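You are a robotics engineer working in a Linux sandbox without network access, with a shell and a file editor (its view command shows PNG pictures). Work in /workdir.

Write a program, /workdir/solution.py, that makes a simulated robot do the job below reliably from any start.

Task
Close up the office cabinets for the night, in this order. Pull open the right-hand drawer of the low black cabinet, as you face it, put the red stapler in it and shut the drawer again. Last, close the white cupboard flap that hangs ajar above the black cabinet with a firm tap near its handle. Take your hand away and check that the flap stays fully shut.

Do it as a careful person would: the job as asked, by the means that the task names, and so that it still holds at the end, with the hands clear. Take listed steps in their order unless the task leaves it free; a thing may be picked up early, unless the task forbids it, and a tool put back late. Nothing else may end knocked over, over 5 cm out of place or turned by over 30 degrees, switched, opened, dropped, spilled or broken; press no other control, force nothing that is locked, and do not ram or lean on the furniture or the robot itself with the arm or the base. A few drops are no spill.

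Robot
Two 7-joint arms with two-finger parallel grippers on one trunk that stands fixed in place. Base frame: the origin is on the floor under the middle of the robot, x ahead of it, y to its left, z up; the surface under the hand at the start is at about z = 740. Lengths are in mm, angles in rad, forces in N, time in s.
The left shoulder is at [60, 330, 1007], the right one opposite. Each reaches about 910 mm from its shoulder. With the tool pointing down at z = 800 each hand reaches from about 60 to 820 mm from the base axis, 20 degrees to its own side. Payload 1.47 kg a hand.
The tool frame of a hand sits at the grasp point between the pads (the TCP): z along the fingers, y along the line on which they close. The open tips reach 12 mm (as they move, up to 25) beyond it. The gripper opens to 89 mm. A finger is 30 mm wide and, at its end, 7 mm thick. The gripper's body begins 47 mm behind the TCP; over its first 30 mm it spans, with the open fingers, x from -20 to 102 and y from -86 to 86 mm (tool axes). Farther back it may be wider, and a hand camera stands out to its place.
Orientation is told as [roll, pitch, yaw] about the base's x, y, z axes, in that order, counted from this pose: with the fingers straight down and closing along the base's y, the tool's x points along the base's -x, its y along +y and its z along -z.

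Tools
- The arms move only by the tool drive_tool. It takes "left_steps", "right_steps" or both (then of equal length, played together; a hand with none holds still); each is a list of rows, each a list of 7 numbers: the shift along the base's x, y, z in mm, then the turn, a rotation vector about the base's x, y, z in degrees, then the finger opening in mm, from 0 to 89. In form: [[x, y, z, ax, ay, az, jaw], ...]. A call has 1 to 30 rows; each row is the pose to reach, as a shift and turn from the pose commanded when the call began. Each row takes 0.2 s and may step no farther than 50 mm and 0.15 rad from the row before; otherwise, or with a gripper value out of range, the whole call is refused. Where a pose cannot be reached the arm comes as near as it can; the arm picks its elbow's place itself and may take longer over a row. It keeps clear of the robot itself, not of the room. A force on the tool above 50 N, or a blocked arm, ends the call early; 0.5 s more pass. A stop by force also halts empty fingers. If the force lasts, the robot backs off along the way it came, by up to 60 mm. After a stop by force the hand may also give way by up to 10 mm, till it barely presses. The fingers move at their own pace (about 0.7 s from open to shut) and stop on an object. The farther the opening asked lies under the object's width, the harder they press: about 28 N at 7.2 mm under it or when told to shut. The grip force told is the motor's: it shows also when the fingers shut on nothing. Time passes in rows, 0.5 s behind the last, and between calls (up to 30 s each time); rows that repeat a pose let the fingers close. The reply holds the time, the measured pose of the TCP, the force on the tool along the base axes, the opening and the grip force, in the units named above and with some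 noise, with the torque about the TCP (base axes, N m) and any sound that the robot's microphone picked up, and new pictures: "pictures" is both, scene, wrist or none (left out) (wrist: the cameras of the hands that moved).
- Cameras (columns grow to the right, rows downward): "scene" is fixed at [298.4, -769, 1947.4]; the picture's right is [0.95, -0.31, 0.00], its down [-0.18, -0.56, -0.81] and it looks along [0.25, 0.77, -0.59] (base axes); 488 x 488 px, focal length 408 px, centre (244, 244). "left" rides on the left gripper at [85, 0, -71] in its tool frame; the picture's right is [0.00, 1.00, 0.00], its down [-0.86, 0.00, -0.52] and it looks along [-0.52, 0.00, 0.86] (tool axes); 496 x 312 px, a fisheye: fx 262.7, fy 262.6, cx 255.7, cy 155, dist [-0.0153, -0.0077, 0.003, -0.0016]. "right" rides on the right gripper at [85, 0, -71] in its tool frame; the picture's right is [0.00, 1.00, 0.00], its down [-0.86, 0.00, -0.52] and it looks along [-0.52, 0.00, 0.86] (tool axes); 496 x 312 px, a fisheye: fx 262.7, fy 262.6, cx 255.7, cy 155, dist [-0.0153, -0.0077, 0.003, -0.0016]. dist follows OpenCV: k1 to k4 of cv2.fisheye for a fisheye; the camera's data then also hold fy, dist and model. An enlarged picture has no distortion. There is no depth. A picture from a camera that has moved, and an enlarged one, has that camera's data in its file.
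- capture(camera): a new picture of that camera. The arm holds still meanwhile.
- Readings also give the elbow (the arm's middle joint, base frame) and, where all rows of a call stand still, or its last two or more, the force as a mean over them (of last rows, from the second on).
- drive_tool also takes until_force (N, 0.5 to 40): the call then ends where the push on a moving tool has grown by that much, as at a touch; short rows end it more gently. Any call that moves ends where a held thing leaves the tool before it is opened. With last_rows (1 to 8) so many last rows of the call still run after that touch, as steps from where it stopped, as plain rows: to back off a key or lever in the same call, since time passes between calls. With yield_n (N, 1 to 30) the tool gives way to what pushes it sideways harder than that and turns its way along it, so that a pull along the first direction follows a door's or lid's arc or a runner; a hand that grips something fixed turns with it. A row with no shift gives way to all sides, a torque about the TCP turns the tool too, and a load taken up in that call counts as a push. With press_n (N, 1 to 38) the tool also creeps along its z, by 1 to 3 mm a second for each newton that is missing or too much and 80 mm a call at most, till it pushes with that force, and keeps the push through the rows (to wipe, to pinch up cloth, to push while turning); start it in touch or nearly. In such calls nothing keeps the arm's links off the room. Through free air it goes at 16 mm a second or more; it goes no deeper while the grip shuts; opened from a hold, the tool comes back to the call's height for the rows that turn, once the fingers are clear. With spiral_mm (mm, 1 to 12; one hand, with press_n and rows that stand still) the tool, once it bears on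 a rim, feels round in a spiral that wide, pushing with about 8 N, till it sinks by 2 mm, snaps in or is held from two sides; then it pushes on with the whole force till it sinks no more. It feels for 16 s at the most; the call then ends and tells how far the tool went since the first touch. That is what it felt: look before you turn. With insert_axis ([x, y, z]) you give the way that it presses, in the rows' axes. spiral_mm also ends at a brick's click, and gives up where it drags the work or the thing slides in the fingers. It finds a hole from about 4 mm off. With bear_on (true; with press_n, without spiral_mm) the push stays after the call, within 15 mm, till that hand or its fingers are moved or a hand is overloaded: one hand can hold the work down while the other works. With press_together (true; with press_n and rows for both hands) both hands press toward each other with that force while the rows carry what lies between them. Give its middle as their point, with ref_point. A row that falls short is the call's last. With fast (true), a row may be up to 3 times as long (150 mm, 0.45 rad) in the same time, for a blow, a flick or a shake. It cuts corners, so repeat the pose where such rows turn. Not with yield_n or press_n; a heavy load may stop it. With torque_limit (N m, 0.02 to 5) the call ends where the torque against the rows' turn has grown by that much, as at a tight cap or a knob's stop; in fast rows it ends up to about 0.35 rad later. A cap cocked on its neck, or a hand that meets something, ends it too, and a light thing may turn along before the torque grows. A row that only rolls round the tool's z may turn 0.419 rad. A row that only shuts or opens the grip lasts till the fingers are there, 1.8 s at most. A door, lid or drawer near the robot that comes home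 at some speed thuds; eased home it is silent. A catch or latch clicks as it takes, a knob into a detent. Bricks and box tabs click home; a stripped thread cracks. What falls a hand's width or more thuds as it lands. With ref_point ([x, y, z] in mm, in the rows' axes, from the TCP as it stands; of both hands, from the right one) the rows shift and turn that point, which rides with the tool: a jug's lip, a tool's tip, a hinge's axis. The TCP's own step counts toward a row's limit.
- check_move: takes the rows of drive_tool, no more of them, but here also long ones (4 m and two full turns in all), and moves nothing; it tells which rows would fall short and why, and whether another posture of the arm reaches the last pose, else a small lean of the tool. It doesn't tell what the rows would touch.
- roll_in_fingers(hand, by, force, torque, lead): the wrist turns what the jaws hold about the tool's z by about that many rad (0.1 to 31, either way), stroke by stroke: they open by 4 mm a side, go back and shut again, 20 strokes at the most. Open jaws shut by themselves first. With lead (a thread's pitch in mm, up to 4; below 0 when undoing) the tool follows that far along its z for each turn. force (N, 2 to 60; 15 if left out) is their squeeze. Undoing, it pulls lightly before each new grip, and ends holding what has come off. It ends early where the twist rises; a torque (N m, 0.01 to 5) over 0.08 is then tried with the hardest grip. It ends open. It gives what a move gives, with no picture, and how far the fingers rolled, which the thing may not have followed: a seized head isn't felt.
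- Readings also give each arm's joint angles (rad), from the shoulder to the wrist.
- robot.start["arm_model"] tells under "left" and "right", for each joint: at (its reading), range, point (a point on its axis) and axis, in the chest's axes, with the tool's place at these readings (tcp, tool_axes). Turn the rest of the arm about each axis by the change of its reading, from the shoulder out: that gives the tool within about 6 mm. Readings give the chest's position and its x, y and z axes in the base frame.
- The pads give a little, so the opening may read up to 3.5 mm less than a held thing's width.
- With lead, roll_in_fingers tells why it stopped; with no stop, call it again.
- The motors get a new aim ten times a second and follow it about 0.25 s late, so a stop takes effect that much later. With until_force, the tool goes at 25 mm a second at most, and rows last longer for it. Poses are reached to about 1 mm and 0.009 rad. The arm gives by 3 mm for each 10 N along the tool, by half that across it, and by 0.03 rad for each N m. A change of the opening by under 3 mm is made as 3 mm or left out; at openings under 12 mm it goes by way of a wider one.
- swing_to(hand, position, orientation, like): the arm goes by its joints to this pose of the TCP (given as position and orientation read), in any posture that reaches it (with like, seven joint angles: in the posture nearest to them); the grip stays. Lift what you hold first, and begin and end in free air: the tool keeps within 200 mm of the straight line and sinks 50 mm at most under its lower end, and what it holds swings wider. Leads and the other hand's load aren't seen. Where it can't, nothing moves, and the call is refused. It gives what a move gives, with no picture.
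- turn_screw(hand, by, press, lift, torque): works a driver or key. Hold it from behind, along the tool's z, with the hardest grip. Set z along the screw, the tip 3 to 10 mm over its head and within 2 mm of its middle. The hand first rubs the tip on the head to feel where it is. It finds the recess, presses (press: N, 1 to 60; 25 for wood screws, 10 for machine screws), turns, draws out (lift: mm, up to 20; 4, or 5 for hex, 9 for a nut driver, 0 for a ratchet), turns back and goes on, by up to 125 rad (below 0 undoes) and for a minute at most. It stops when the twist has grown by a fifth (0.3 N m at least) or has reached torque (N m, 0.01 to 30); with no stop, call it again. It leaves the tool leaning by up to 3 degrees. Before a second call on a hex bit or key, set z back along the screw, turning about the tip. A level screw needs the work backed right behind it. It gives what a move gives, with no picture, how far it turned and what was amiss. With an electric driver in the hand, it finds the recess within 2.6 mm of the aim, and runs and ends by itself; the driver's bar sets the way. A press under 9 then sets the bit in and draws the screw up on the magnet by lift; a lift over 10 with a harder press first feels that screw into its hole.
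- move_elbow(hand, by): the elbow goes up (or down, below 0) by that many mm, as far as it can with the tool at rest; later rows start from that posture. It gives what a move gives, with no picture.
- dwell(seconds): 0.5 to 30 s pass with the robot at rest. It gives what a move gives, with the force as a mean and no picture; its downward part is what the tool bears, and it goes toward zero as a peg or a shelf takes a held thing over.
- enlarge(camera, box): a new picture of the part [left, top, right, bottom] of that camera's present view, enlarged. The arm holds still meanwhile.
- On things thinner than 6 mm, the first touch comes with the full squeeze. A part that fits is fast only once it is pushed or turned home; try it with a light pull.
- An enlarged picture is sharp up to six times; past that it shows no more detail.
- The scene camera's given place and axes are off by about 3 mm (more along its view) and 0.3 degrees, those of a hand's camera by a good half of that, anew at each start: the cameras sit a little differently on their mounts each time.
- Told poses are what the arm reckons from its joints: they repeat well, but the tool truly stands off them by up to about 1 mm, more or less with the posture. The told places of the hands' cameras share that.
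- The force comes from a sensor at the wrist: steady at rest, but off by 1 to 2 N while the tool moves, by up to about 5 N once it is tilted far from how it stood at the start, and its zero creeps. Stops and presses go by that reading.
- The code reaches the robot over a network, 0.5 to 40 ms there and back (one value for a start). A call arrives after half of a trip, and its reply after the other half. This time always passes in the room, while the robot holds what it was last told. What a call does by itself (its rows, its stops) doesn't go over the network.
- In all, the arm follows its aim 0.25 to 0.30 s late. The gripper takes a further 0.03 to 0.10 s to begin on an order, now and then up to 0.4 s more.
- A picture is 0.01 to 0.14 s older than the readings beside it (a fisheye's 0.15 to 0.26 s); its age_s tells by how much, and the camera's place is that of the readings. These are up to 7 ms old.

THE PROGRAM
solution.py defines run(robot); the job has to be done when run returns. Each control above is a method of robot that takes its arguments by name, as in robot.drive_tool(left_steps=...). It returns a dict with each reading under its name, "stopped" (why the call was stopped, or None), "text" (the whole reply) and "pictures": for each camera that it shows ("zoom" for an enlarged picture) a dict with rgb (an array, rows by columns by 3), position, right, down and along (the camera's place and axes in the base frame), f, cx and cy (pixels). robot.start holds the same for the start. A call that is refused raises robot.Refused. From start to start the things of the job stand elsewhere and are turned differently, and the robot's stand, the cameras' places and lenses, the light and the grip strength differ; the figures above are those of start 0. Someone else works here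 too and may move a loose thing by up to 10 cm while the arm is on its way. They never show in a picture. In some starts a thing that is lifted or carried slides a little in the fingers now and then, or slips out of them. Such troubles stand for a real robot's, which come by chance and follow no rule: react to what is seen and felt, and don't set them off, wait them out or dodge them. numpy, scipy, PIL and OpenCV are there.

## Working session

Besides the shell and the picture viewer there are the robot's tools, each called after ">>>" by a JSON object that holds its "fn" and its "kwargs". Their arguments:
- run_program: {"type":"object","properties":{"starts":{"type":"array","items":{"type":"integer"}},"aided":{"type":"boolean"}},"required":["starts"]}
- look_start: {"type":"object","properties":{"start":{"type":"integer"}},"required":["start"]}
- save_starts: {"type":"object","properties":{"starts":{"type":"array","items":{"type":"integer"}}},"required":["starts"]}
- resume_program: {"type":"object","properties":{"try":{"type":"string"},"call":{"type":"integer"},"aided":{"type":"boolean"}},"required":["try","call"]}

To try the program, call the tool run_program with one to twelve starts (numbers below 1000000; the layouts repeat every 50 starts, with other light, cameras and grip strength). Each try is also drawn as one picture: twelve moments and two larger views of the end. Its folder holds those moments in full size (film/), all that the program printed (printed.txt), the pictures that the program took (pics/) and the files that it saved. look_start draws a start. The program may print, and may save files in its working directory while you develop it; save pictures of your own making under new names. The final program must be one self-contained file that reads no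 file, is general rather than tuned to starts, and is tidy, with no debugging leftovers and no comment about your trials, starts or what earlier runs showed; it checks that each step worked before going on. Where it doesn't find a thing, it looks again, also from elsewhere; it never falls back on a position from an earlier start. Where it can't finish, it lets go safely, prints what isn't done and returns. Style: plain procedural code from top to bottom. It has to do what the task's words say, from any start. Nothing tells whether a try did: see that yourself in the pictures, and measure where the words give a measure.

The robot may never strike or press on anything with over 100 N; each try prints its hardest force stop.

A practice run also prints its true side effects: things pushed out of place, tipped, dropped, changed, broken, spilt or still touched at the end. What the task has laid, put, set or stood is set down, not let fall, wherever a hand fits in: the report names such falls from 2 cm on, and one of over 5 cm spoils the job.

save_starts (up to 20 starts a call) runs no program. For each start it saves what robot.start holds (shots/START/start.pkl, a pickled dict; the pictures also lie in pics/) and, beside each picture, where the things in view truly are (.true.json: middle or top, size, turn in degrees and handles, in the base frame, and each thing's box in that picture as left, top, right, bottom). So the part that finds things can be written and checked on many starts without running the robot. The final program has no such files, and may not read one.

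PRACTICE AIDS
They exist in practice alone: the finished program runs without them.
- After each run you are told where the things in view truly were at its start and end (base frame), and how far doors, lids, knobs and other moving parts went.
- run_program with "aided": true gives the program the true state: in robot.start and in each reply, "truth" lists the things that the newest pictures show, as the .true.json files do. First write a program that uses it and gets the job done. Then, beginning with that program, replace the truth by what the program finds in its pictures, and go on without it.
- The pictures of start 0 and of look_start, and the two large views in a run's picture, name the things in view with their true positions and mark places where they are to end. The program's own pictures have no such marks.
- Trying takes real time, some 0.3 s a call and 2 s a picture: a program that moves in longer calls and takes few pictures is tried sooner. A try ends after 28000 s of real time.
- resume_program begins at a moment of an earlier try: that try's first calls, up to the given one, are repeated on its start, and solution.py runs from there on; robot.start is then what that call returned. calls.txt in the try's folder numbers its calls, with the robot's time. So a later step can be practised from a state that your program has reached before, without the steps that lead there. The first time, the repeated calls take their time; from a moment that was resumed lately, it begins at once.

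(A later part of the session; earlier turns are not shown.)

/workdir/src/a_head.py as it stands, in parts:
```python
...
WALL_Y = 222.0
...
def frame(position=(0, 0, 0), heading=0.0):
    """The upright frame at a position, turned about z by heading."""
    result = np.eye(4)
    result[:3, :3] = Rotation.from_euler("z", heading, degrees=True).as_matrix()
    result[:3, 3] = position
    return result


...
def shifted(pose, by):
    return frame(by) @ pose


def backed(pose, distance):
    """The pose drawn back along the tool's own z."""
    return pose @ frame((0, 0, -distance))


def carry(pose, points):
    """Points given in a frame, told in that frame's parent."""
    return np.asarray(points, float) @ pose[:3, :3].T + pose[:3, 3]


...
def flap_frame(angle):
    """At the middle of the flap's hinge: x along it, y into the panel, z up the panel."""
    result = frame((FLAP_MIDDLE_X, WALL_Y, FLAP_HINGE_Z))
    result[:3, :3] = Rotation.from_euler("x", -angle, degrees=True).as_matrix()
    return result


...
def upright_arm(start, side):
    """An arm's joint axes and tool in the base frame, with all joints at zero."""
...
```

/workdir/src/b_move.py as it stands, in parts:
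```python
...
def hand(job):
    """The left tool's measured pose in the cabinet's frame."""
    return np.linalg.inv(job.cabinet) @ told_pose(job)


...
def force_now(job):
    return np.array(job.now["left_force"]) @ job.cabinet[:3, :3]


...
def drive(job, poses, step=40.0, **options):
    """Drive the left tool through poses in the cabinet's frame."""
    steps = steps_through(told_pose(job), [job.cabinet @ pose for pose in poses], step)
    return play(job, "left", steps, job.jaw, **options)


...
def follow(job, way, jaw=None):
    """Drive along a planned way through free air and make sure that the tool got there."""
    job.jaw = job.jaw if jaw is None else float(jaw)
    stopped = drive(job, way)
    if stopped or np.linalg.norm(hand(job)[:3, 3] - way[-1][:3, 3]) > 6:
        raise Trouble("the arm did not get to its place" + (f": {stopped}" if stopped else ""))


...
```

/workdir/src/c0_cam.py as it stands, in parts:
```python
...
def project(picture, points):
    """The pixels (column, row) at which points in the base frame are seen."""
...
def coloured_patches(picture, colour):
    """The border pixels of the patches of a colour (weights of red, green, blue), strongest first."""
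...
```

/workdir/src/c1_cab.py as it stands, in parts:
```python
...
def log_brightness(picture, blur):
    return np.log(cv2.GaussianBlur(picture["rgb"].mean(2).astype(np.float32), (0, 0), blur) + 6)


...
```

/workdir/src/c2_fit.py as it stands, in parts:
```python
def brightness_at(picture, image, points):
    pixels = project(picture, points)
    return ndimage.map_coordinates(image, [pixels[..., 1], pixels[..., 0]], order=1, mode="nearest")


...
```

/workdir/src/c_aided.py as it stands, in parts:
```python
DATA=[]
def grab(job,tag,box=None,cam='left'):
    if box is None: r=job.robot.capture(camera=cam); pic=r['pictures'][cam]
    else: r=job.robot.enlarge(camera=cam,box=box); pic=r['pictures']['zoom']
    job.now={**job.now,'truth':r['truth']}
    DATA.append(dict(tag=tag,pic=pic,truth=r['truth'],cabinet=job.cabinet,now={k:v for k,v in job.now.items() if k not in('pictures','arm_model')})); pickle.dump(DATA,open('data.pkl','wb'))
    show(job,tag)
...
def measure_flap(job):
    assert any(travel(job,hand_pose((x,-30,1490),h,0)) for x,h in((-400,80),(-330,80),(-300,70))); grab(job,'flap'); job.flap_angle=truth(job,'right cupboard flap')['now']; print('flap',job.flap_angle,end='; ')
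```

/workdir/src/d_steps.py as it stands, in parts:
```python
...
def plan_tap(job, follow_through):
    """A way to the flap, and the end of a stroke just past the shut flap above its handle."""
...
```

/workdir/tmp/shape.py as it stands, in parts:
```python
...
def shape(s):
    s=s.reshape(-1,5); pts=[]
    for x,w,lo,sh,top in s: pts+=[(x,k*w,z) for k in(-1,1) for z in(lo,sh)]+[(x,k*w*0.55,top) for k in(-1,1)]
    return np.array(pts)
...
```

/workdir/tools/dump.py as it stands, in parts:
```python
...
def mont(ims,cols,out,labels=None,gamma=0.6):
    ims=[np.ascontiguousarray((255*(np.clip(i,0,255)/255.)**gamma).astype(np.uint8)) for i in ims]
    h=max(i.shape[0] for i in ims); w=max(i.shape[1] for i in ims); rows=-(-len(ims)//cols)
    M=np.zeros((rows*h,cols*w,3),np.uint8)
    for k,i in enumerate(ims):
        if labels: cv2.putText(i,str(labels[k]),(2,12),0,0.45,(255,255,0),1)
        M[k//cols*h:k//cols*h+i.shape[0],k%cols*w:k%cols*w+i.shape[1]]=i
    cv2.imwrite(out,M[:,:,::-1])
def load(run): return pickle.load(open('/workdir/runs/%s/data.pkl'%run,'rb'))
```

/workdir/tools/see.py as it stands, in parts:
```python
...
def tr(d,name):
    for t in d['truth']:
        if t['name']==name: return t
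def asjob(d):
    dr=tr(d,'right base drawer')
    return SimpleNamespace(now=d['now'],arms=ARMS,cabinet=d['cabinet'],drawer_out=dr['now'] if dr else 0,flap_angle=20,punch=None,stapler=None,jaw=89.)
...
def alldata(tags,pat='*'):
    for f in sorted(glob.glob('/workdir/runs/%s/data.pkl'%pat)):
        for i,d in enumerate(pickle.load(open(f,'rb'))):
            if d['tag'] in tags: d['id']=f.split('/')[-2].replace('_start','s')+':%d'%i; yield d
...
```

View /workdir/tmp/m.png

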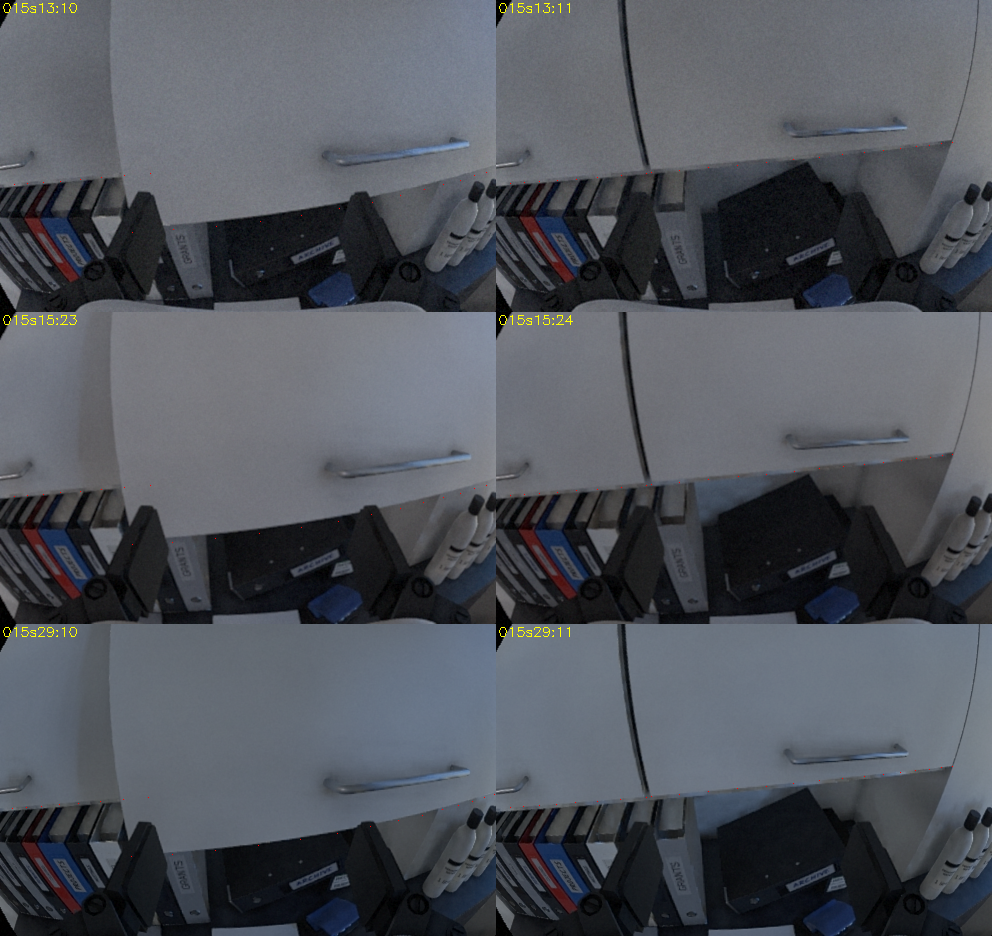

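```bash
cd /workdir; cat > tmp/t7.py <<'E'
exec(open('/workdir/tools/see.py').read())
D=list(alldata(('flap',),'01[45]*'))
print(len(D),[(d['id'],tr(d,'right cupboard flap')['now']) for d in D])
ims=[]
D=[d for d in D if d['id'].startswith('015')]
for d in D:
    pic=d['pic']; a=tr(d,'right cupboard flap')['now']
    X,Z=np.meshgrid(np.arange(-600,320,0.8),np.arange(-386,-446,-0.8))
    P=carry(d['cabinet']@flap_frame(a),np.dstack([X,0*X,Z]))
    px=project(pic,P).astype(np.float32)
    im=cv2.remap(pic['rgb'],px[...,0],px[...,1],cv2.INTER_CUBIC); im[37,::10]=(255,0,0)
    ims.append(im)
mont(ims,1,'/workdir/tmp/m.png',[d['id'] for d in D],0.8)
E
python3 tmp/t7.py
```

```text
34 [('014s1:7', 20.0), ('014s1:8', 18.5), ('014s1:9', 0.0), ('014s14:7', 20.0), ('014s14:8', -0.0), ('014s18:7', 20.0), ('014s18:8', 0.0), ('014s2:7', 20.0), ('014s2:8', 18.6), ('014s2:9', 0.0), ('014s25:7', 20.0), ('014s25:8', 0.0), ('014s3:7', 20.0), ('014s3:8', 0.0), ('014s4:7', 20.0), ('014s4:8', 18.5), ('014s4:9', 0.0), ('014s7:9', 20.0), ('014s7:10', -0.0), ('014s9:7', 20.0), ('014s9:8', 18.6), ('014s9:9', 0.0), ('015s13:10', 20.0), ('015s13:11', -0.0), ('015s15:23', 20.0), ('015s15:24', 0.0), ('015s29:10', 20.0), ('015s29:11', 0.0), ('015s5:10', 20.0), ('015s5:11', 0.0), ('015s7:10', 20.0), ('015s7:11', 0.0), ('015s9:10', 20.0), ('015s9:11', -0.0)]
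```

View /workdir/tmp/m.png

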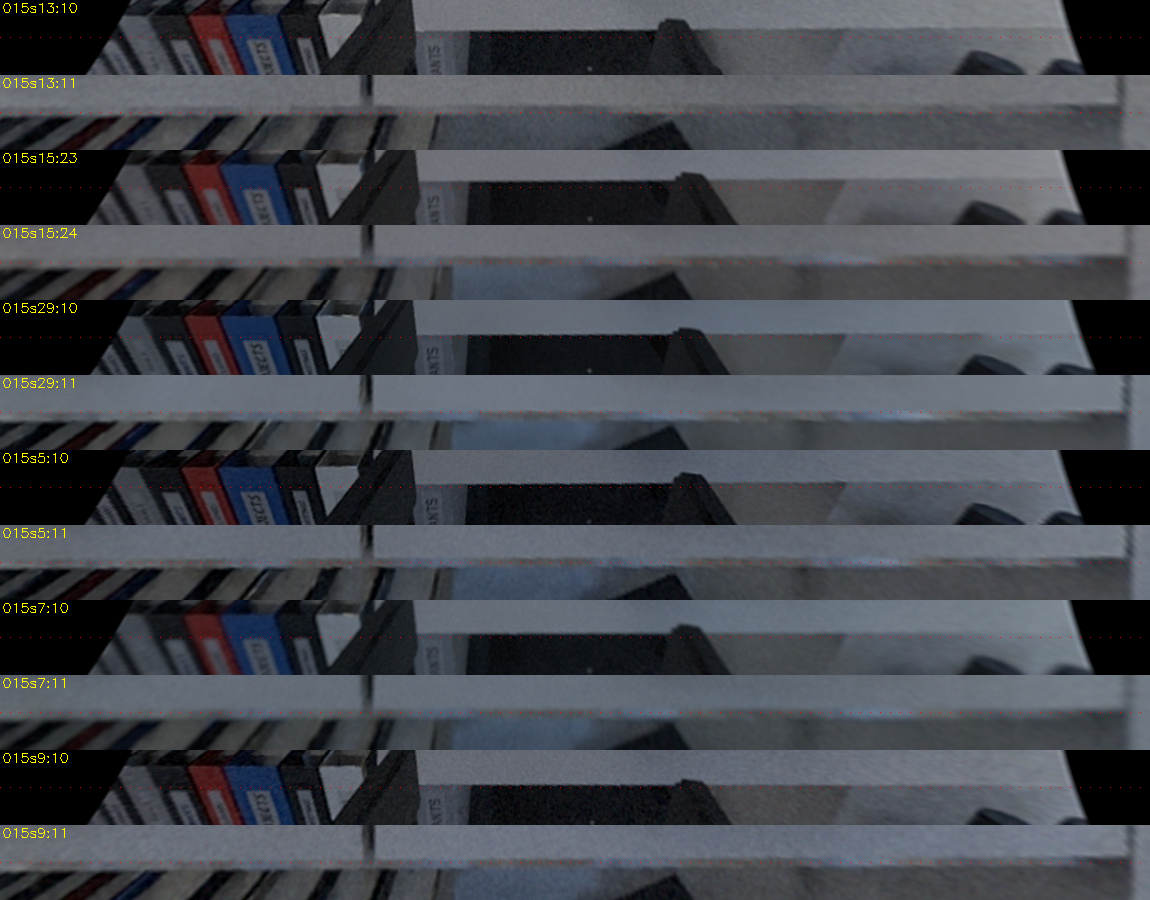

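```bash
cd /workdir; grep -h "fast" runs/015*/trace.txt | cut -c1-420; for r in runs/009* runs/010* runs/011* runs/012* runs/013*; do echo $r; grep -i -h "flap" $r/printed.txt | cut -c1-260 | tail -8; done; ls runs/015_start5
```

```text
   play t100 n7 [-218.   68. 1495.] miss 0 F [ 0.9  0.9 -0.1] w 0.0 q [-0.8 -0.9  0.1  2.  -1.   0.8  0.9] {'fast': True}  ['heard: thud']
   play t136 n7 [-215.  198. 1478.] miss 132 F [-0.4 -1.1 -1.1] w 0.0 q [ 0.4  0.2 -0.2  1.1 -1.3  0.8  1.2] {'fast': True} stopped in row 5 (left hand): the force on the tool passed its limit at 50 N (the readings are from  ['heard: thud', 'stops so far: 1, the hardest at 50 N']
   play t98 n7 [-218.   66. 1496.] miss 2 F [ 0.2  0.  -0.8] w 0.0 q [-0.1 -0.9  0.1  2.  -1.4  1.4  1. ] {'fast': True}  ['heard: thud']
   play t99 n7 [-219.   69. 1495.] miss 2 F [-0.3  1.2  0.1] w 0.0 q [-0.8 -0.9  0.1  2.  -1.   0.8  0.9] {'fast': True}  ['heard: thud']
   play t103 n7 [-219.   67. 1495.] miss 2 F [-0.1 -0.3 -0.1] w 0.0 q [ 0.9  0.2 -0.4  1.  -1.3  1.1  1.2] {'fast': True}  ['heard: thud']
   play t98 n7 [-219.   68. 1495.] miss 2 F [ 0.3  0.3 -0.2] w 0.0 q [ 0.6 -0.  -0.1  1.3 -1.4  1.2  1.3] {'fast': True}  ['heard: thud']
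runs/009_start0
runs/009_start2
runs/009_start6
runs/009_start8
runs/009_start9
runs/010_start0
runs/011_start10
runs/011_start21
runs/011_start7
runs/012_start0
runs/013_start0
flap t 81.4 [-400.08  -30.12 1490.4 ] F [ 0.99  0.28 -0.3 ] w 0.0 q4 1.85   ('stapler', [1.0, 191.0, 812.0], 178, 0) 
flap 20.0
flap t 89.9 [-398.74  -29.63 1489.5 ] F [ 1.06  0.21 -0.1 ] w 0.0 q4 1.85   ('stapler', [1.0, 191.0, 812.0], 178, 0) 
flap 0.0
calls.txt
data.pkl
film
film.png
pics
printed.txt
solution.py
trace.txt
```

```bash
cd /workdir; for r in runs/00[4-9]* runs/010* runs/011* runs/012*; do echo "== $r"; grep -i -h -E "tap|flap|click" $r/printed.txt | cut -c1-240 | tail -14; done | head -80; cat runs/014_start1/printed.txt | cut -c1-300 | tail -5; grep -h fast runs/014*/trace.txt | cut -c1-330
```

```text
== runs/004_start0
flap {'position': array([ 298.4, -769. , 1947.4]), 'right': array([ 0.95 , -0.311,  0.   ]), 'down': array([-0.182, -0.557, -0.81 ]), 'along': array([ 0.252,  0.77 , -0.586]), 'f': 1661.0, 'cx': 244.0, 'cy': 553.1, 'age_s': 0.087, 'rgb': (4
== runs/005_start0
== runs/006_start0
== runs/007_start0
== runs/008_start0
== runs/009_start0
== runs/009_start2
== runs/009_start6
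== runs/009_start8
== runs/009_start9
== runs/010_start0
== runs/011_start10
hub t 8.8 [-120.84  -99.21 1150.6 ] F [0.07 0.49 0.6 ] w 88.7 q4 2.02   ('stapler', [48.0, 126.0, 955.0], 136, 0) -0.0
pre t 11.8 [  -0.14  107.76 1077.1 ] F [-0.28 -0.   -0.2 ] w 80.0 q4 1.09   ('stapler', [48.0, 126.0, 955.0], 136, 0) -0.0
at t 16.4 [  43.42  124.03 1010.1 ] F [0.14 0.28 0.6 ] w 80.0 q4 0.85   ('stapler', [48.0, 126.0, 955.0], 136, 0) -0.0
grip t 17.9 [  43.63  123.39 1011.  ] F [-0.    0.42  1.  ] w 35.1 q4 0.85   ('stapler', [50.0, 127.0, 955.0], 133, 2) 0.9
lift t 19.3 [  42.21  123.25 1039.4 ] F [ 0.21  0.07 -2.  ] w 35.1 q4 0.74   ('stapler', [48.0, 127.0, 981.0], 133, 2) -0.0
moved t 21.2 [  -5.52   80.61 1042.1 ] F [ 0.14  0.14 -2.  ] w 35.1 q4 1.22   ('stapler', [3.0, 82.0, 983.0], 113, 2) -0.0
down t 23.4 [  -5.73   80.82 1011.1 ] F [0.35 0.07 0.1 ] w 35.1 q4 1.29 stopped in row 5 (left hand): the force on the tool changed by as much as was asked; the c  ('stapler', [3.0, 82.0, 955.0], 113, 2) 0.8
open t 25.0 [  -5.37   80.61 1010.9 ] F [0.28 0.   0.5 ] w 80.0 q4 1.29   ('stapler', [2.0, 81.0, 955.0], 112, 0) -0.0
== runs/011_start21
hub t 8.9 [-120.28  -98.78 1151.  ] F [-0.42  0.85 -0.2 ] w 88.9 q4 1.83   ('stapler', [-1.0, 116.0, 955.0], -26, 0) -0.0
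pre t 12.3 [ -49.71   97.09 1075.8 ] F [-0.35  0.21 -0.2 ] w 80.2 q4 1.12   ('stapler', [-1.0, 116.0, 955.0], -26, 0) -0.0
at t 16.1 [  -6.93  113.42 1010.5 ] F [-0.14  0.42 -0.1 ] w 80.2 q4 0.92   ('stapler', [-1.0, 116.0, 955.0], -26, 0) -0.0
grip t 17.6 [  -6.93  113.56 1011.1 ] F [0.14 0.42 0.3 ] w 36.9 q4 0.91   ('stapler', [-1.0, 115.0, 955.0], -25, 0) 0.1
lift t 19.2 [  -6.43  113.91 1041.2 ] F [-0.21  0.21 -2.2 ] w 36.9 q4 0.78   ('stapler', [0.0, 116.0, 984.0], -25, 1) -0.0
moved t 21.1 [  -6.01   80.4  1041.6 ] F [-0.28  0.28 -2.  ] w 36.9 q4 0.78   ('stapler', [1.0, 80.0, 985.0], -45, 1) -0.0
down t 23.4 [  -5.73   79.83 1011.2 ] F [-0.49 -0.35 -0.8 ] w 36.5 q4 0.92 stopped in row 5 (left hand): the force on the tool changed by as much as was asked; the c  ('stapler', [1.0, 80.0, 955.0], -45, 0) -0.0
open t 24.9 [  -5.44   80.54 1010.6 ] F [-0.35  0.21  0.2 ] w 80.2 q4 0.92   ('stapler', [1.0, 80.0, 955.0], -45, 0) -0.0
== runs/011_start7
hub t 9.0 [-120.14  -99.35 1151.  ] F [-0.57 -0.14  0.  ] w 88.9 q4 1.84   ('stapler', [49.0, 88.0, 955.0], 113, 0) -0.0
pre t 12.4 [ -11.03   67.32 1067.2 ] F [-0.35 -0.64  0.3 ] w 80.1 q4 1.27   ('stapler', [49.0, 88.0, 955.0], 113, 0) -0.0
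at t 17.1 [  42.07   84.36 1009.2 ] F [-0.49 -0.21  0.1 ] w 80.1 q4 0.92   ('stapler', [49.0, 88.0, 955.0], 113, 0) -0.0
grip t 19.5 [  42.64   84.07 1008.7 ] F [-0.71  0.57  0.  ] w 38.0 q4 0.91   ('stapler', [51.0, 92.0, 955.0], 109, 2) 0.7
lift t 21.7 [  41.93   86.48 1039.8 ] F [-0.49 -0.49 -2.2 ] w 38.0 q4 0.81   ('stapler', [49.0, 95.0, 983.0], 109, 3) -0.0
moved t 23.5 [  -7.21   79.76 1039.8 ] F [ 0.07 -0.49 -2.3 ] w 38.0 q4 1.16   ('stapler', [3.0, 85.0, 984.0], 88, 2) -0.0
down t 26.0 [  -7.28   81.39 1005.9 ] F [-0.21 -0.07  0.4 ] w 38.0 q4 1.23 stopped in row 4 (left hand): the force on the tool changed by as much as was asked; the c  ('stapler', [3.0, 86.0, 955.0], 89, 0) 1.9
open t 27.6 [  -7.28   80.96 1005.4 ] F [-0.07 -0.49  0.1 ] w 80.1 q4 1.22   ('stapler', [3.0, 86.0, 955.0], 89, 0) -0.0
== runs/012_start0
stapler [  3. 106. 955.] 20 0; stapler [   1. -105.  812.] 20 0; flap 20.0; flap 18.5; flap 0.0; 
   play t87 n5 [-217.   92. 1496.] miss 33 F [0.1 0.2 0.3] w 6.0 q [ 1.   0.3 -0.7  1.  -1.1  1.   1.2] {'fast': True} stopped in row 2 (left hand): the force on the tool passed its limit at 50 N (the readings are from  ['stops so far: 1, the hardest at 50 N']
   play t97 n5 [-216.  197. 1482.] miss 132 F [-0.1 -1.3 -0.7] w 0.0 q [ 0.7  0.4 -0.7  0.8 -0.9  0.8  1. ] {'fast': True} stopped in row 4 (left hand): the force on the tool passed its limit at 50 N (the readings are from  ['heard: thud', 'stops so far: 2, the hardest at 50 N']
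   play t86 n5 [-220.   58. 1503.] miss 1 F [-0.1 -0.6  0.5] w 0.0 q [ 0.8 -0.  -0.2  1.3 -1.4  1.2  1.2] {'fast': True}  ['heard: thud']
   play t88 n5 [-215.  197. 1482.] miss 139 F [-0.9 -3.6 -1.3] w 0.0 q [ 0.6  0.2 -0.5  1.1 -1.2  0.8  1.2] {'fast': True} stopped in row 4 (left hand): the force on the tool passed its limit at 50 N (the readings are from  ['heard: thud', 'stops so far: 1, the hardest at 50 N']
   play t87 n5 [-216.   91. 1496.] miss 33 F [-1.3  0.7 -0.3] w 5.9 q [ 1.   0.  -0.5  1.2 -1.4  1.1  1.2] {'fast': True} stopped in row 2 (left hand): the force on the tool passed its limit at 50 N (the readings are from  ['stops so far: 1, the hardest at 50 N']
   play t95 n5 [-214.  197. 1482.] miss 132 F [-3.5 -3.7 -1.6] w 0.0 q [ 0.7  0.2 -0.6  1.1 -1.2  0.8  1.2] {'fast': True} stopped in row 4 (left hand): the force on the tool passed its limit at 50 N (the readings are from  ['heard: thud', 'stops so far: 2, the hardest at 50 N']
   play t85 n5 [-218.   58. 1503.] miss 1 F [ 0.5 -0.4  0. ] w 0.0 q [ 1.4  0.5 -1.4  1.  -0.8  0.9  1.1] {'fast': True}  ['heard: thud', 'hardest press of base, trunk or arm so far: 55 N', 'stops so far: 1']
   play t83 n5 [-221.   62. 1502.] miss 3 F [-3.3  0.7  0.9] w 0.0 q [ 1.4  0.5 -1.5  1.1 -0.7  0.9  1. ] {'fast': True}  ['heard: thud']
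   play t86 n5 [-219.   93. 1497.] miss 35 F [-0.   0.4  0. ] w 5.9 q [ 0.8 -0.  -0.2  1.3 -1.5  1.2  1.3] {'fast': True} stopped in row 2 (left hand): the force on the tool passed its limit at 50 N (the readings are from  ['stops so far: 1, the hardest at 50 N']
   play t95 n5 [-216.  197. 1484.] miss 132 F [-1.1 -2.3 -0.7] w 0.0 q [ 0.6  0.1 -0.3  1.2 -1.3  0.9  1.2] {'fast': True} stopped in row 4 (left hand): the force on the tool passed its limit at 50 N (the readings are from  ['heard: thud', 'stops so far: 2, the hardest at 50 N']
   play t111 n5 [-219.   60. 1502.] miss 1 F [-0.6 -0.4  0. ] w 0.0 q [ 1.   0.2 -0.6  1.  -1.3  1.1  1.2] {'fast': True}  ['heard: thud']
   play t87 n5 [-217.   91. 1497.] miss 32 F [ 0.3 -0.3 -0.3] w 6.0 q [ 1.2  0.  -0.7  1.2 -1.4  1.1  1.2] {'fast': True} stopped in row 2 (left hand): the force on the tool passed its limit at 50 N (the readings are from  ['stops so far: 1, the hardest at 50 N']
   play t97 n5 [-213.  197. 1482.] miss 132 F [-0.9 -3.6 -1.7] w 0.0 q [ 0.9  0.2 -0.8  1.1 -1.   0.7  1.1] {'fast': True} stopped in row 4 (left hand): the force on the tool passed its limit at 50 N (the readings are from  ['heard: thud', 'stops so far: 2, the hardest at 50 N']
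```

```bash
cd /workdir; tail -12 runs/015_start5/calls.txt | cut -c1-200; cat > tmp/e7.py <<'E'
def run(robot):
    st=robot.start
    job=SimpleNamespace(robot=robot,now=st,arms=pickle.load(open('/workdir/tmp/arms.pkl','rb')) if 'arm_model' not in st else {h:upright_arm(st,h) for h in('left','right')},cabinet=frame((438,528,0),0),drawer_out=0,flap_angle=20,punch=None,stapler=None,jaw=89.,posture=None)
    def views(tag):
        measure_flap(job); job.now=robot.dwell(seconds=1); grab(job,'flap')
        pic=DATA[-1]['pic']
        for name,P in (('zr',(100,222,1400)),('zl',(-508,222,1380))):
            u,v=project(pic,carry(job.cabinet,P)); u=min(u,455)
            grab(job,name,[int(u-40),int(v-30),int(u+40),int(v+30)])
    for target in (4,2,1.2,0.6,0.3,-0.2):
        way,end=plan_tap(job,0)
        follow(job,way,0)
        goal=shifted(end,(0,-305*np.sin(np.radians(target)),0))
        drive(job,[backed(goal,12)],15.); s=drive(job,[goal],3.,until_force=12); print('\n',target,s and s[:50],force_now(job).round(1),hand(job)[:3,3].round(1),[l for l in job.now['text'].split('\n') if 'heard' in l],end=' ')
        drive(job,[backed(goal,50)]); views('x')
E
cat src/a_head.py src/b_move.py src/c0_cam.py tools/dev.py src/c_aided.py src/d_steps.py tools/trace.py tmp/e7.py > solution.py
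```

```text
35 84.8 s drive_tool
36 86.4 s drive_tool
37 88.3 s drive_tool
38 90.9 s drive_tool
39 90.9 s capture
40 93.9 s drive_tool
41 93.9 s capture
42 96.5 s drive_tool
43 99.2 s drive_tool
44 101.8 s dwell
45 104.3 s drive_tool
46 104.3 s capture
```

```bash
cd /workdir; python3 - <<'E'
import os
exec(open('/workdir/tools/see.py').read())
pickle.dump(ARMS,open('/workdir/tmp/arms.pkl','wb'))
print(load('015_start5')[0]['cabinet'])
E
```

```text
[[  1.   0.   0. 438.]
 [  0.   1.   0. 528.]
 [  0.   0.   1.   0.]
 [  0.   0.   0.   1.]]
```

>>> {"fn": "resume_program", "kwargs": {"try": "015_start5", "call": 39, "aided": true}}

```text
start 5: the program ran to its end; ended at 150 s after 60 calls; force stops 0; side effects: none; picture: runs/016_start5/film.png
truly, at the start (base frame, mm): right base drawer middle [438.0, 734.0, 841.0], slid to 0.0 (shut 0.0, open 374.0); stapler middle [439.0, 661.0, 971.0], turned -11.0 degrees; right cupboard flap middle [234.0, 688.0, 1580.0], turned to 20.0 degrees (shut 0.0, open 85.0); hole punch lever middle [274.0, 680.0, 1013.0], turned to -0.0 degrees (shut 0.0, open 16.0); stapler arm middle [440.0, 661.0, 996.0], turned to -0.0 degrees (shut 0.0, open 9.0)
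truly, at the end (base frame, mm): right base drawer middle [438.0, 734.0, 841.0], slid to 0.0 (shut 0.0, open 374.0); right cupboard flap middle [234.0, 754.0, 1571.0], turned to 1.4 degrees (shut 0.0, open 85.0)
truly, parts that move: right base drawer slides from 0 (shut) to 374 (open) mm: 0 at the start, 0 to 298.3 on the way, 0 at the end; right cupboard flap turns from 0 (shut) to 85 (open) degrees: 20 at the start, 1.4 to 20 on the way, 1.4 at the end; hole punch lever turns from 0 (shut) to 16 (open) degrees: -0 at the start, -0 to -0 on the way, -0 at the end; stapler arm turns from 0 (shut) to 9 (open) degrees: -0 at the start, -0 to -0 on the way, -0 at the end; middle base drawer slides from 0 (shut) to 374 (open) mm: 0 at the start, 0 to 0 on the way, 0 at the end; right base door turns from 0 (shut) to 100 (open) degrees: 0 at the start, 0 to 0 on the way, 0 at the end

 4 None [  0.4 -17.2   2.8] [-218.7  172.9 1475.4] [] flap 4.3; 
 2 stopped in row 4 (left hand): the force on the too [-1.6 -1.   0.8] [-220.7  173.7 1473.2] [] flap 4.2; 
 1.2 stopped in row 4 (left hand): the force on the too [-0.1  1.4  0.1] [-221.6  175.4 1473.1] [] flap 3.9; 
 0.6 None [ -5.3 -17.9  -7.7] [-220.   190.  1472.5] [] flap 1.4; 
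 0.3 None [-3.5 -8.1 -3.6] [-219.7  190.  1473.1] [] flap 1.4; 
 -0.2 stopped in row 4 (left hand): the force on the too [-0.1  0.5 -0.1] [-219.8  189.6 1473.3] [] flap 1.4;
```

```bash
cd /workdir; cat > tmp/t8.py <<'E'
exec(open('/workdir/tools/see.py').read())
D=load('016_start5'); print([(d['tag'],tr(d,'right cupboard flap') and tr(d,'right cupboard flap')['now'],d['pic']['rgb'].shape) for d in D])
S=[D[1],D[2],D[3],D[-3],D[-2],D[-1]]
mont([d['pic']['rgb'] for d in S],3,'/workdir/tmp/m.png',[d['tag'] for d in S],0.8)
E
python3 tmp/t8.py
```

```text
[('flap', 4.3, (312, 496, 3)), ('flap', 4.3, (312, 496, 3)), ('zr', 4.3, (496, 496, 3)), ('zl', 4.3, (496, 496, 3)), ('flap', 4.2, (312, 496, 3)), ('flap', 4.2, (312, 496, 3)), ('zr', 4.2, (496, 496, 3)), ('zl', 4.2, (496, 496, 3)), ('flap', 3.9, (312, 496, 3)), ('flap', 3.9, (312, 496, 3)), ('zr', 3.9, (496, 496, 3)), ('zl', 3.9, (496, 496, 3)), ('flap', 1.4, (312, 496, 3)), ('flap', 1.4, (312, 496, 3)), ('zr', 1.4, (496, 496, 3)), ('zl', 1.4, (496, 496, 3)), ('flap', 1.4, (312, 496, 3)), ('flap', 1.4, (312, 496, 3)), ('zr', 1.4, (496, 496, 3)), ('zl', 1.4, (496, 496, 3)), ('flap', 1.4, (312, 496, 3)), ('flap', 1.4, (312, 496, 3)), ('zr', 1.4, (496, 496, 3)), ('zl', 1.4, (496, 496, 3))]
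```

View /workdir/tmp/m.png

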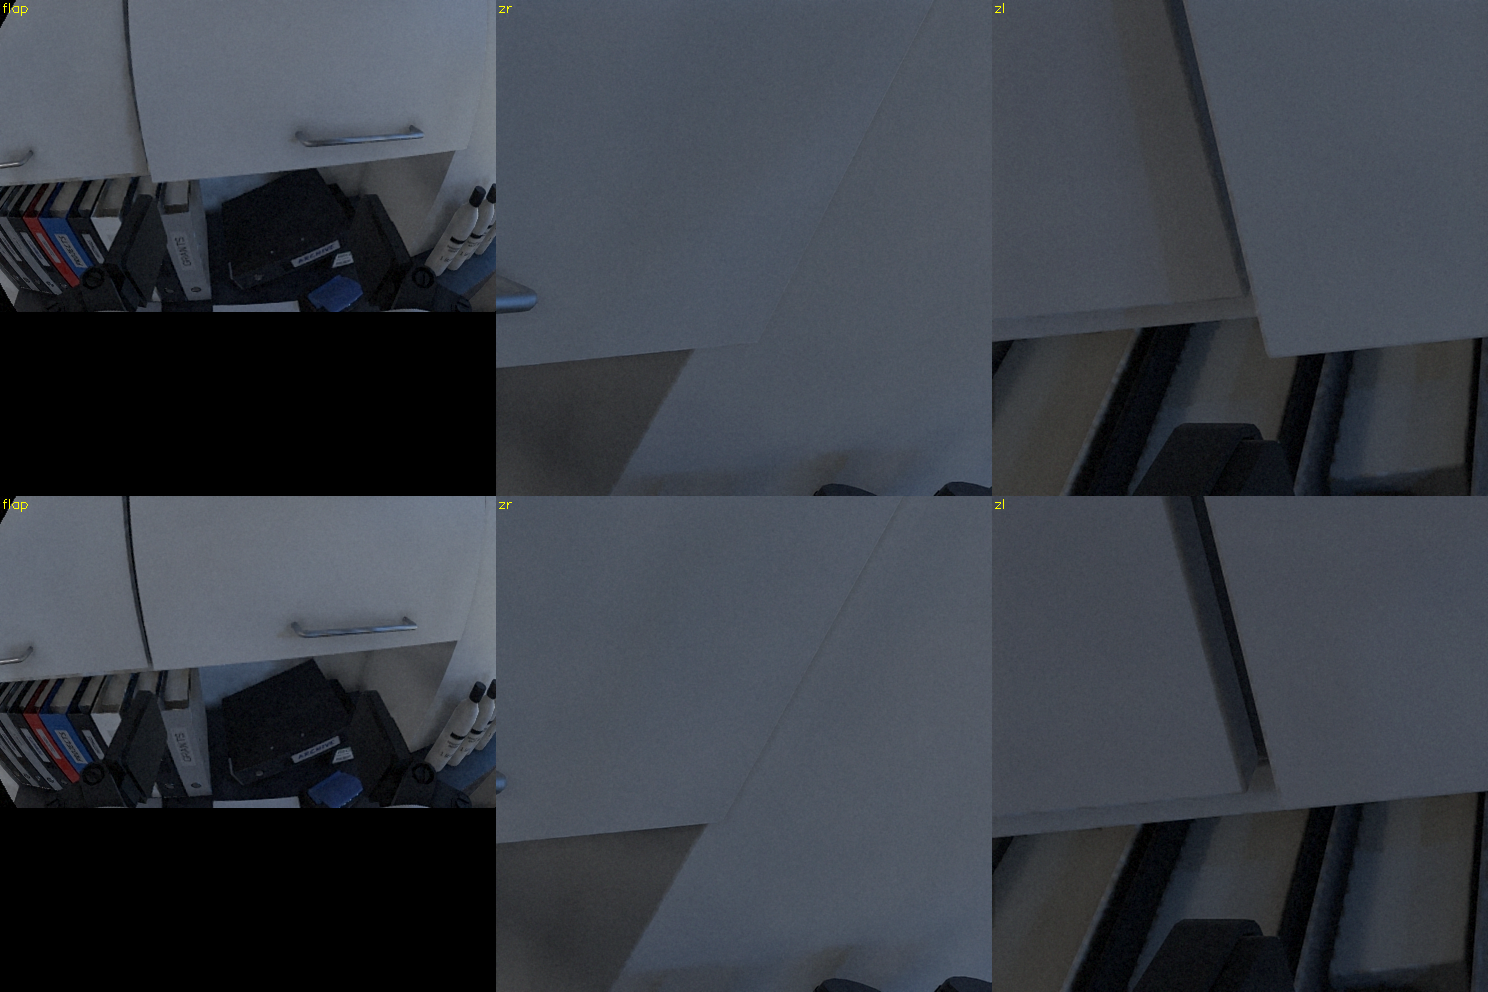

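```bash
cd /workdir; python3 - <<'E'
s=open('tmp/e7.py').read()
s=s.replace("for target in (4,2,1.2,0.6,0.3,-0.2):","for target in (-0.3,-1,-1.6,-2.2):").replace("until_force=12","until_force=40")
open('tmp/e7.py','w').write(s)
E
cat src/a_head.py src/b_move.py src/c0_cam.py tools/dev.py src/c_aided.py src/d_steps.py tools/trace.py tmp/e7.py > solution.py
```

```text
(no output)
```

>>> {"fn": "resume_program", "kwargs": {"try": "015_start5", "call": 39, "aided": true}}

```text
start 5: the program ran to its end; ended at 134 s after 40 calls; force stops 0; side effects: none; picture: runs/017_start5/film.png
truly, at the start (base frame, mm): right base drawer middle [438.0, 734.0, 841.0], slid to 0.0 (shut 0.0, open 374.0); stapler middle [439.0, 661.0, 971.0], turned -11.0 degrees; right cupboard flap middle [234.0, 688.0, 1580.0], turned to 20.0 degrees (shut 0.0, open 85.0); hole punch lever middle [274.0, 680.0, 1013.0], turned to -0.0 degrees (shut 0.0, open 16.0); stapler arm middle [440.0, 661.0, 996.0], turned to -0.0 degrees (shut 0.0, open 9.0)
truly, at the end (base frame, mm): right base drawer middle [438.0, 734.0, 841.0], slid to 0.0 (shut 0.0, open 374.0); right cupboard flap middle [234.0, 759.0, 1571.0], turned to 0.0 degrees (shut 0.0, open 85.0)
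truly, parts that move: right base drawer slides from 0 (shut) to 374 (open) mm: 0 at the start, 0 to 0 on the way, 0 at the end; right cupboard flap turns from 0 (shut) to 85 (open) degrees: 20 at the start, -0 to 20 on the way, 0 at the end; hole punch lever turns from 0 (shut) to 16 (open) degrees: -0 at the start, -0 to -0 on the way, -0 at the end; stapler arm turns from 0 (shut) to 9 (open) degrees: -0 at the start, -0 to -0 on the way, -0 at the end

 -0.3 None [  0.2 -17.9   4.5] [-218.   195.7 1476.6] [] flap 0.4; 
 -1 None [ -3.1 -11.3  -4.9] [-219.3  195.8 1472.7] [] flap 0.3; 
 -1.6 None [ -5.5 -18.2  -8.5] [-219.8  196.1 1473.3] [] flap 0.3; 
 -2.2 None [ -7.  -23.4 -11.8] [-220.5  197.6 1472.1] [] flap 0.0;
```

```bash
cd /workdir; cat > tmp/t8.py <<'E'
exec(open('/workdir/tools/see.py').read())
D=load('017_start5'); print([(d['tag'],tr(d,'right cupboard flap') and tr(d,'right cupboard flap')['now']) for d in D])
S=[d for d in D if d['tag']=='zr']
mont([d['pic']['rgb'][::2,::2] for d in S],4,'/workdir/tmp/m.png',[tr(d,'right cupboard flap')['now'] for d in S],0.8)
E
python3 tmp/t8.py
```

```text
[('flap', 0.4), ('flap', 0.4), ('zr', 0.4), ('zl', 0.4), ('flap', 0.3), ('flap', 0.3), ('zr', 0.3), ('zl', 0.3), ('flap', 0.3), ('flap', 0.3), ('zr', 0.3), ('zl', 0.3), ('flap', 0.0), ('flap', 0.0), ('zr', 0.0), ('zl', 0.0)]
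```

View /workdir/tmp/m.png

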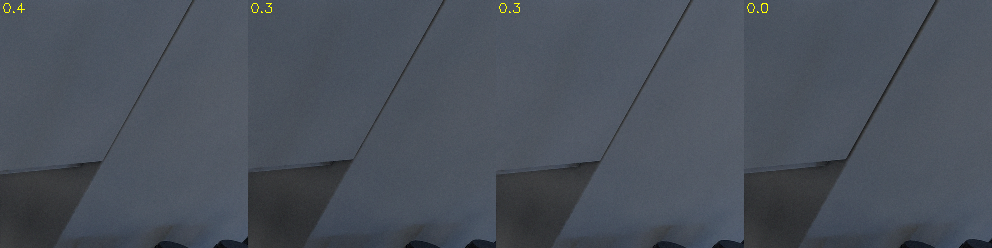

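```bash
cd /workdir; cat > tmp/t9.py <<'E'
import os; os.environ['SRC']='a_head b_move c0_cam c1_cab c2_fit'
exec(open('/workdir/tools/see.py').read())
def width(job,pic,z0,z1):
    X,Z=np.meshgrid(np.arange(60,145,0.5),np.linspace(z0,z1,40))
    P=carry(job.cabinet,np.dstack([X,0*X+WALL_Y,Z])); px=project(pic,P); h,w=pic['rgb'].shape[:2]
    if px[:,40:130].min()<0 or px[:,40:130,0].max()>w or px[:,40:130,1].max()>h: return np.nan
    pr=brightness_at(pic,pic['rgb'].mean(2),P).mean(0)
    bg=ndimage.grey_closing(pr,50)
    dark=1-pr/bg
    return round(ndimage.uniform_filter1d(dark,40)[30:-30].max()*20,2)
for d in alldata(('flap','zr'),'01[567]*'):
    a=tr(d,'right cupboard flap')['now']
    if a>10 and not d['id'].startswith('015s5'): continue
    job=asjob(d); print(d['id'],d['tag'],a,[width(job,d['pic'],z,z+50) for z in(1375,1425,1500,1560,1610)])
E
python3 tmp/t9.py
```

```text
015s13:11 flap -0.0 [np.float64(2.7), np.float64(2.39), np.float64(2.59), np.float64(2.84), np.float64(2.5)]
015s15:24 flap 0.0 [np.float64(2.51), np.float64(2.59), np.float64(2.58), np.float64(2.49), np.float64(2.63)]
015s29:11 flap 0.0 [np.float64(2.66), np.float64(2.76), np.float64(2.81), np.float64(2.73), np.float64(2.8)]
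015s5:10 flap 20.0 [np.float64(0.07), np.float64(0.11), np.float64(0.16), np.float64(0.1), np.float64(0.09)]
015s5:11 flap 0.0 [np.float64(2.59), np.float64(2.92), np.float64(3.05), np.float64(3.07), np.float64(2.9)]
015s7:11 flap 0.0 [np.float64(2.35), np.float64(2.57), np.float64(2.5), np.float64(2.29), np.float64(2.46)]
015s9:11 flap -0.0 [np.float64(2.77), np.float64(2.76), np.float64(2.8), np.float64(2.86), np.float64(2.77)]
016s5:0 flap 4.3 [np.float64(0.07), np.float64(0.12), np.float64(0.37), np.float64(0.21), np.float64(0.53)]
016s5:1 flap 4.3 [np.float64(0.07), np.float64(0.12), np.float64(0.21), np.float64(0.17), np.float64(0.5)]
016s5:2 zr 4.3 [np.float64(0.15), np.float64(0.3), nan, nan, nan]
016s5:4 flap 4.2 [np.float64(0.07), np.float64(0.15), np.float64(0.25), np.float64(0.2), np.float64(0.39)]
016s5:5 flap 4.2 [np.float64(0.13), np.float64(0.07), np.float64(0.24), np.float64(0.41), np.float64(0.48)]
016s5:6 zr 4.2 [np.float64(0.12), np.float64(0.22), nan, nan, nan]
016s5:8 flap 3.9 [np.float64(0.14), np.float64(0.12), np.float64(0.36), np.float64(0.62), np.float64(0.4)]
016s5:9 flap 3.9 [np.float64(0.06), np.float64(0.16), np.float64(0.54), np.float64(0.56), np.float64(0.62)]
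016s5:10 zr 3.9 [np.float64(0.1), np.float64(0.18), nan, nan, nan]
016s5:12 flap 1.4 [np.float64(0.41), np.float64(0.57), np.float64(0.55), np.float64(0.31), np.float64(0.5)]
016s5:13 flap 1.4 [np.float64(0.74), np.float64(0.52), np.float64(0.55), np.float64(0.27), np.float64(0.52)]
016s5:14 zr 1.4 [np.float64(0.48), np.float64(0.57), nan, nan, nan]
016s5:16 flap 1.4 [np.float64(0.53), np.float64(0.73), np.float64(0.64), np.float64(0.27), np.float64(0.79)]
016s5:17 flap 1.4 [np.float64(0.66), np.float64(0.57), np.float64(0.61), np.float64(0.19), np.float64(0.45)]
016s5:18 zr 1.4 [np.float64(0.51), np.float64(0.42), nan, nan, nan]
016s5:20 flap 1.4 [np.float64(0.29), np.float64(0.45), np.float64(0.43), np.float64(0.35), np.float64(0.47)]
016s5:21 flap 1.4 [np.float64(0.59), np.float64(0.68), np.float64(0.58), np.float64(0.27), np.float64(0.54)]
016s5:22 zr 1.4 [np.float64(0.57), np.float64(0.48), nan, nan, nan]
017s5:0 flap 0.4 [np.float64(0.75), np.float64(1.17), np.float64(1.46), np.float64(1.66), np.float64(2.18)]
017s5:1 flap 0.4 [np.float64(0.88), np.float64(1.33), np.float64(1.29), np.float64(1.88), np.float64(2.28)]
017s5:2 zr 0.4 [np.float64(1.32), np.float64(1.4), nan, nan, nan]
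017s5:4 flap 0.3 [np.float64(1.05), np.float64(1.12), np.float64(1.65), np.float64(1.82), np.float64(2.31)]
017s5:5 flap 0.3 [np.float64(1.2), np.float64(1.01), np.float64(1.52), np.float64(1.79), np.float64(2.23)]
017s5:6 zr 0.3 [np.float64(1.47), np.float64(1.67), nan, nan, nan]
017s5:8 flap 0.3 [np.float64(1.3), np.float64(1.57), np.float64(1.59), np.float64(2.09), np.float64(2.46)]
017s5:9 flap 0.3 [np.float64(1.16), np.float64(1.49), np.float64(1.98), np.float64(2.09), np.float64(2.5)]
017s5:10 zr 0.3 [np.float64(1.75), np.float64(1.79), nan, nan, nan]
017s5:12 flap 0.0 [np.float64(2.75), np.float64(2.89), np.float64(3.05), np.float64(2.82), np.float64(2.95)]
017s5:13 flap 0.0 [np.float64(2.85), np.float64(2.94), np.float64(3.04), np.float64(3.0), np.float64(3.09)]
017s5:14 zr 0.0 [np.float64(3.15), np.float64(2.91), nan, nan, nan]
```

```bash
cd /workdir; cat > tmp/t10.py <<'E'
import os; os.environ['SRC']='a_head b_move c0_cam c1_cab c2_fit'
exec(open('/workdir/tools/see.py').read())
FLAP_HEIGHT=413.
def edge_contrast(job, picture, image, angle):
    sides = [[(x, 0, z - FLAP_HEIGHT) for x in range(-280, 281, 10)] for z in (4, -4)]
    above, below = brightness_at(picture, image, carry(job.cabinet @ flap_frame(angle), sides))
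    return (above - below).mean()
for d in alldata(('flap',),'01[4567]*'):
    a=tr(d,'right cupboard flap')['now']; job=asjob(d); im=log_brightness(d['pic'],1.0)
    A=np.arange(0,30,0.25); c=np.array([edge_contrast(job,d['pic'],im,x) for x in A]); b=A[c.argmax()]
    print(d['id'],a,b,'%.2f %.2f'%(c.max(),c[abs(A-b)>2.5].max()),end=' | ')
ims=[]
for d in list(alldata(('over',),'01[45]*'))[::2]:
    pic=d['pic']; job=asjob(d); im=pic['rgb'].copy()
    for px in coloured_patches(pic,BLUE): im[px[:,1],px[:,0]]=(255,255,0)
    ims.append(im)
mont(ims,3,'/workdir/tmp/m.png',None,0.7)
E
python3 tmp/t10.py
```

```text
014s1:7 20.0 19.75 0.77 0.23 | 014s1:8 18.5 18.25 0.80 0.24 | 014s1:9 0.0 0.75 0.32 0.24 | 014s14:7 20.0 19.25 0.77 0.25 | 014s14:8 -0.0 0.25 0.33 0.27 | 014s18:7 20.0 19.5 0.77 0.22 | 014s18:8 0.0 0.25 0.30 0.23 | 014s2:7 20.0 18.75 0.77 0.23 | 014s2:8 18.6 17.25 0.82 0.23 | 014s2:9 0.0 0.25 0.32 0.23 | 014s25:7 20.0 20.0 0.81 0.22 | 014s25:8 0.0 0.5 0.33 0.24 | 014s3:7 20.0 20.0 0.76 0.23 | 014s3:8 0.0 1.0 0.32 0.23 | 014s4:7 20.0 20.0 0.73 0.24 | 014s4:8 18.5 18.75 0.76 0.22 | 014s4:9 0.0 1.25 0.32 0.24 | 014s7:9 20.0 20.0 0.75 0.23 | 014s7:10 -0.0 1.0 0.35 0.22 | 014s9:7 20.0 20.0 0.78 0.22 | 014s9:8 18.6 19.25 0.82 0.24 | 014s9:9 0.0 1.5 0.34 0.23 | 015s13:10 20.0 19.0 0.72 0.20 | 015s13:11 -0.0 0.25 0.28 0.21 | 015s15:23 20.0 19.0 0.78 0.23 | 015s15:24 0.0 0.5 0.30 0.25 | 015s29:10 20.0 20.0 0.79 0.23 | 015s29:11 0.0 1.5 0.35 0.25 | 015s5:10 20.0 19.75 0.80 0.24 | 015s5:11 0.0 1.0 0.33 0.25 | 015s7:10 20.0 19.75 0.75 0.21 | 015s7:11 0.0 1.0 0.33 0.21 | 015s9:10 20.0 20.0 0.80 0.25 | 015s9:11 -0.0 0.75 0.34 0.23 | 016s5:0 4.3 4.25 0.67 0.25 | 016s5:1 4.3 4.25 0.67 0.27 | 016s5:4 4.2 4.0 0.66 0.25 | 016s5:5 4.2 4.25 0.68 0.23 | 016s5:8 3.9 4.5 0.65 0.24 | 016s5:9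 3.9 3.75 0.65 0.26 | 016s5:12 1.4 1.0 0.50 0.26 | 016s5:13 1.4 1.25 0.52 0.26 | 016s5:16 1.4 1.25 0.51 0.25 | 016s5:17 1.4 1.25 0.51 0.25 | 016s5:20 1.4 2.0 0.52 0.24 | 016s5:21 1.4 1.25 0.52 0.25 | 017s5:0 0.4 1.25 0.41 0.24 | 017s5:1 0.4 0.75 0.40 0.24 | 017s5:4 0.3 0.75 0.39 0.25 | 017s5:5 0.3 1.0 0.39 0.23 | 017s5:8 0.3 0.75 0.39 0.25 | 017s5:9 0.3 1.0 0.39 0.25 | 017s5:12 0.0 0.75 0.34 0.25 | 017s5:13 0.0 0.75 0.34 0.25 | 
```

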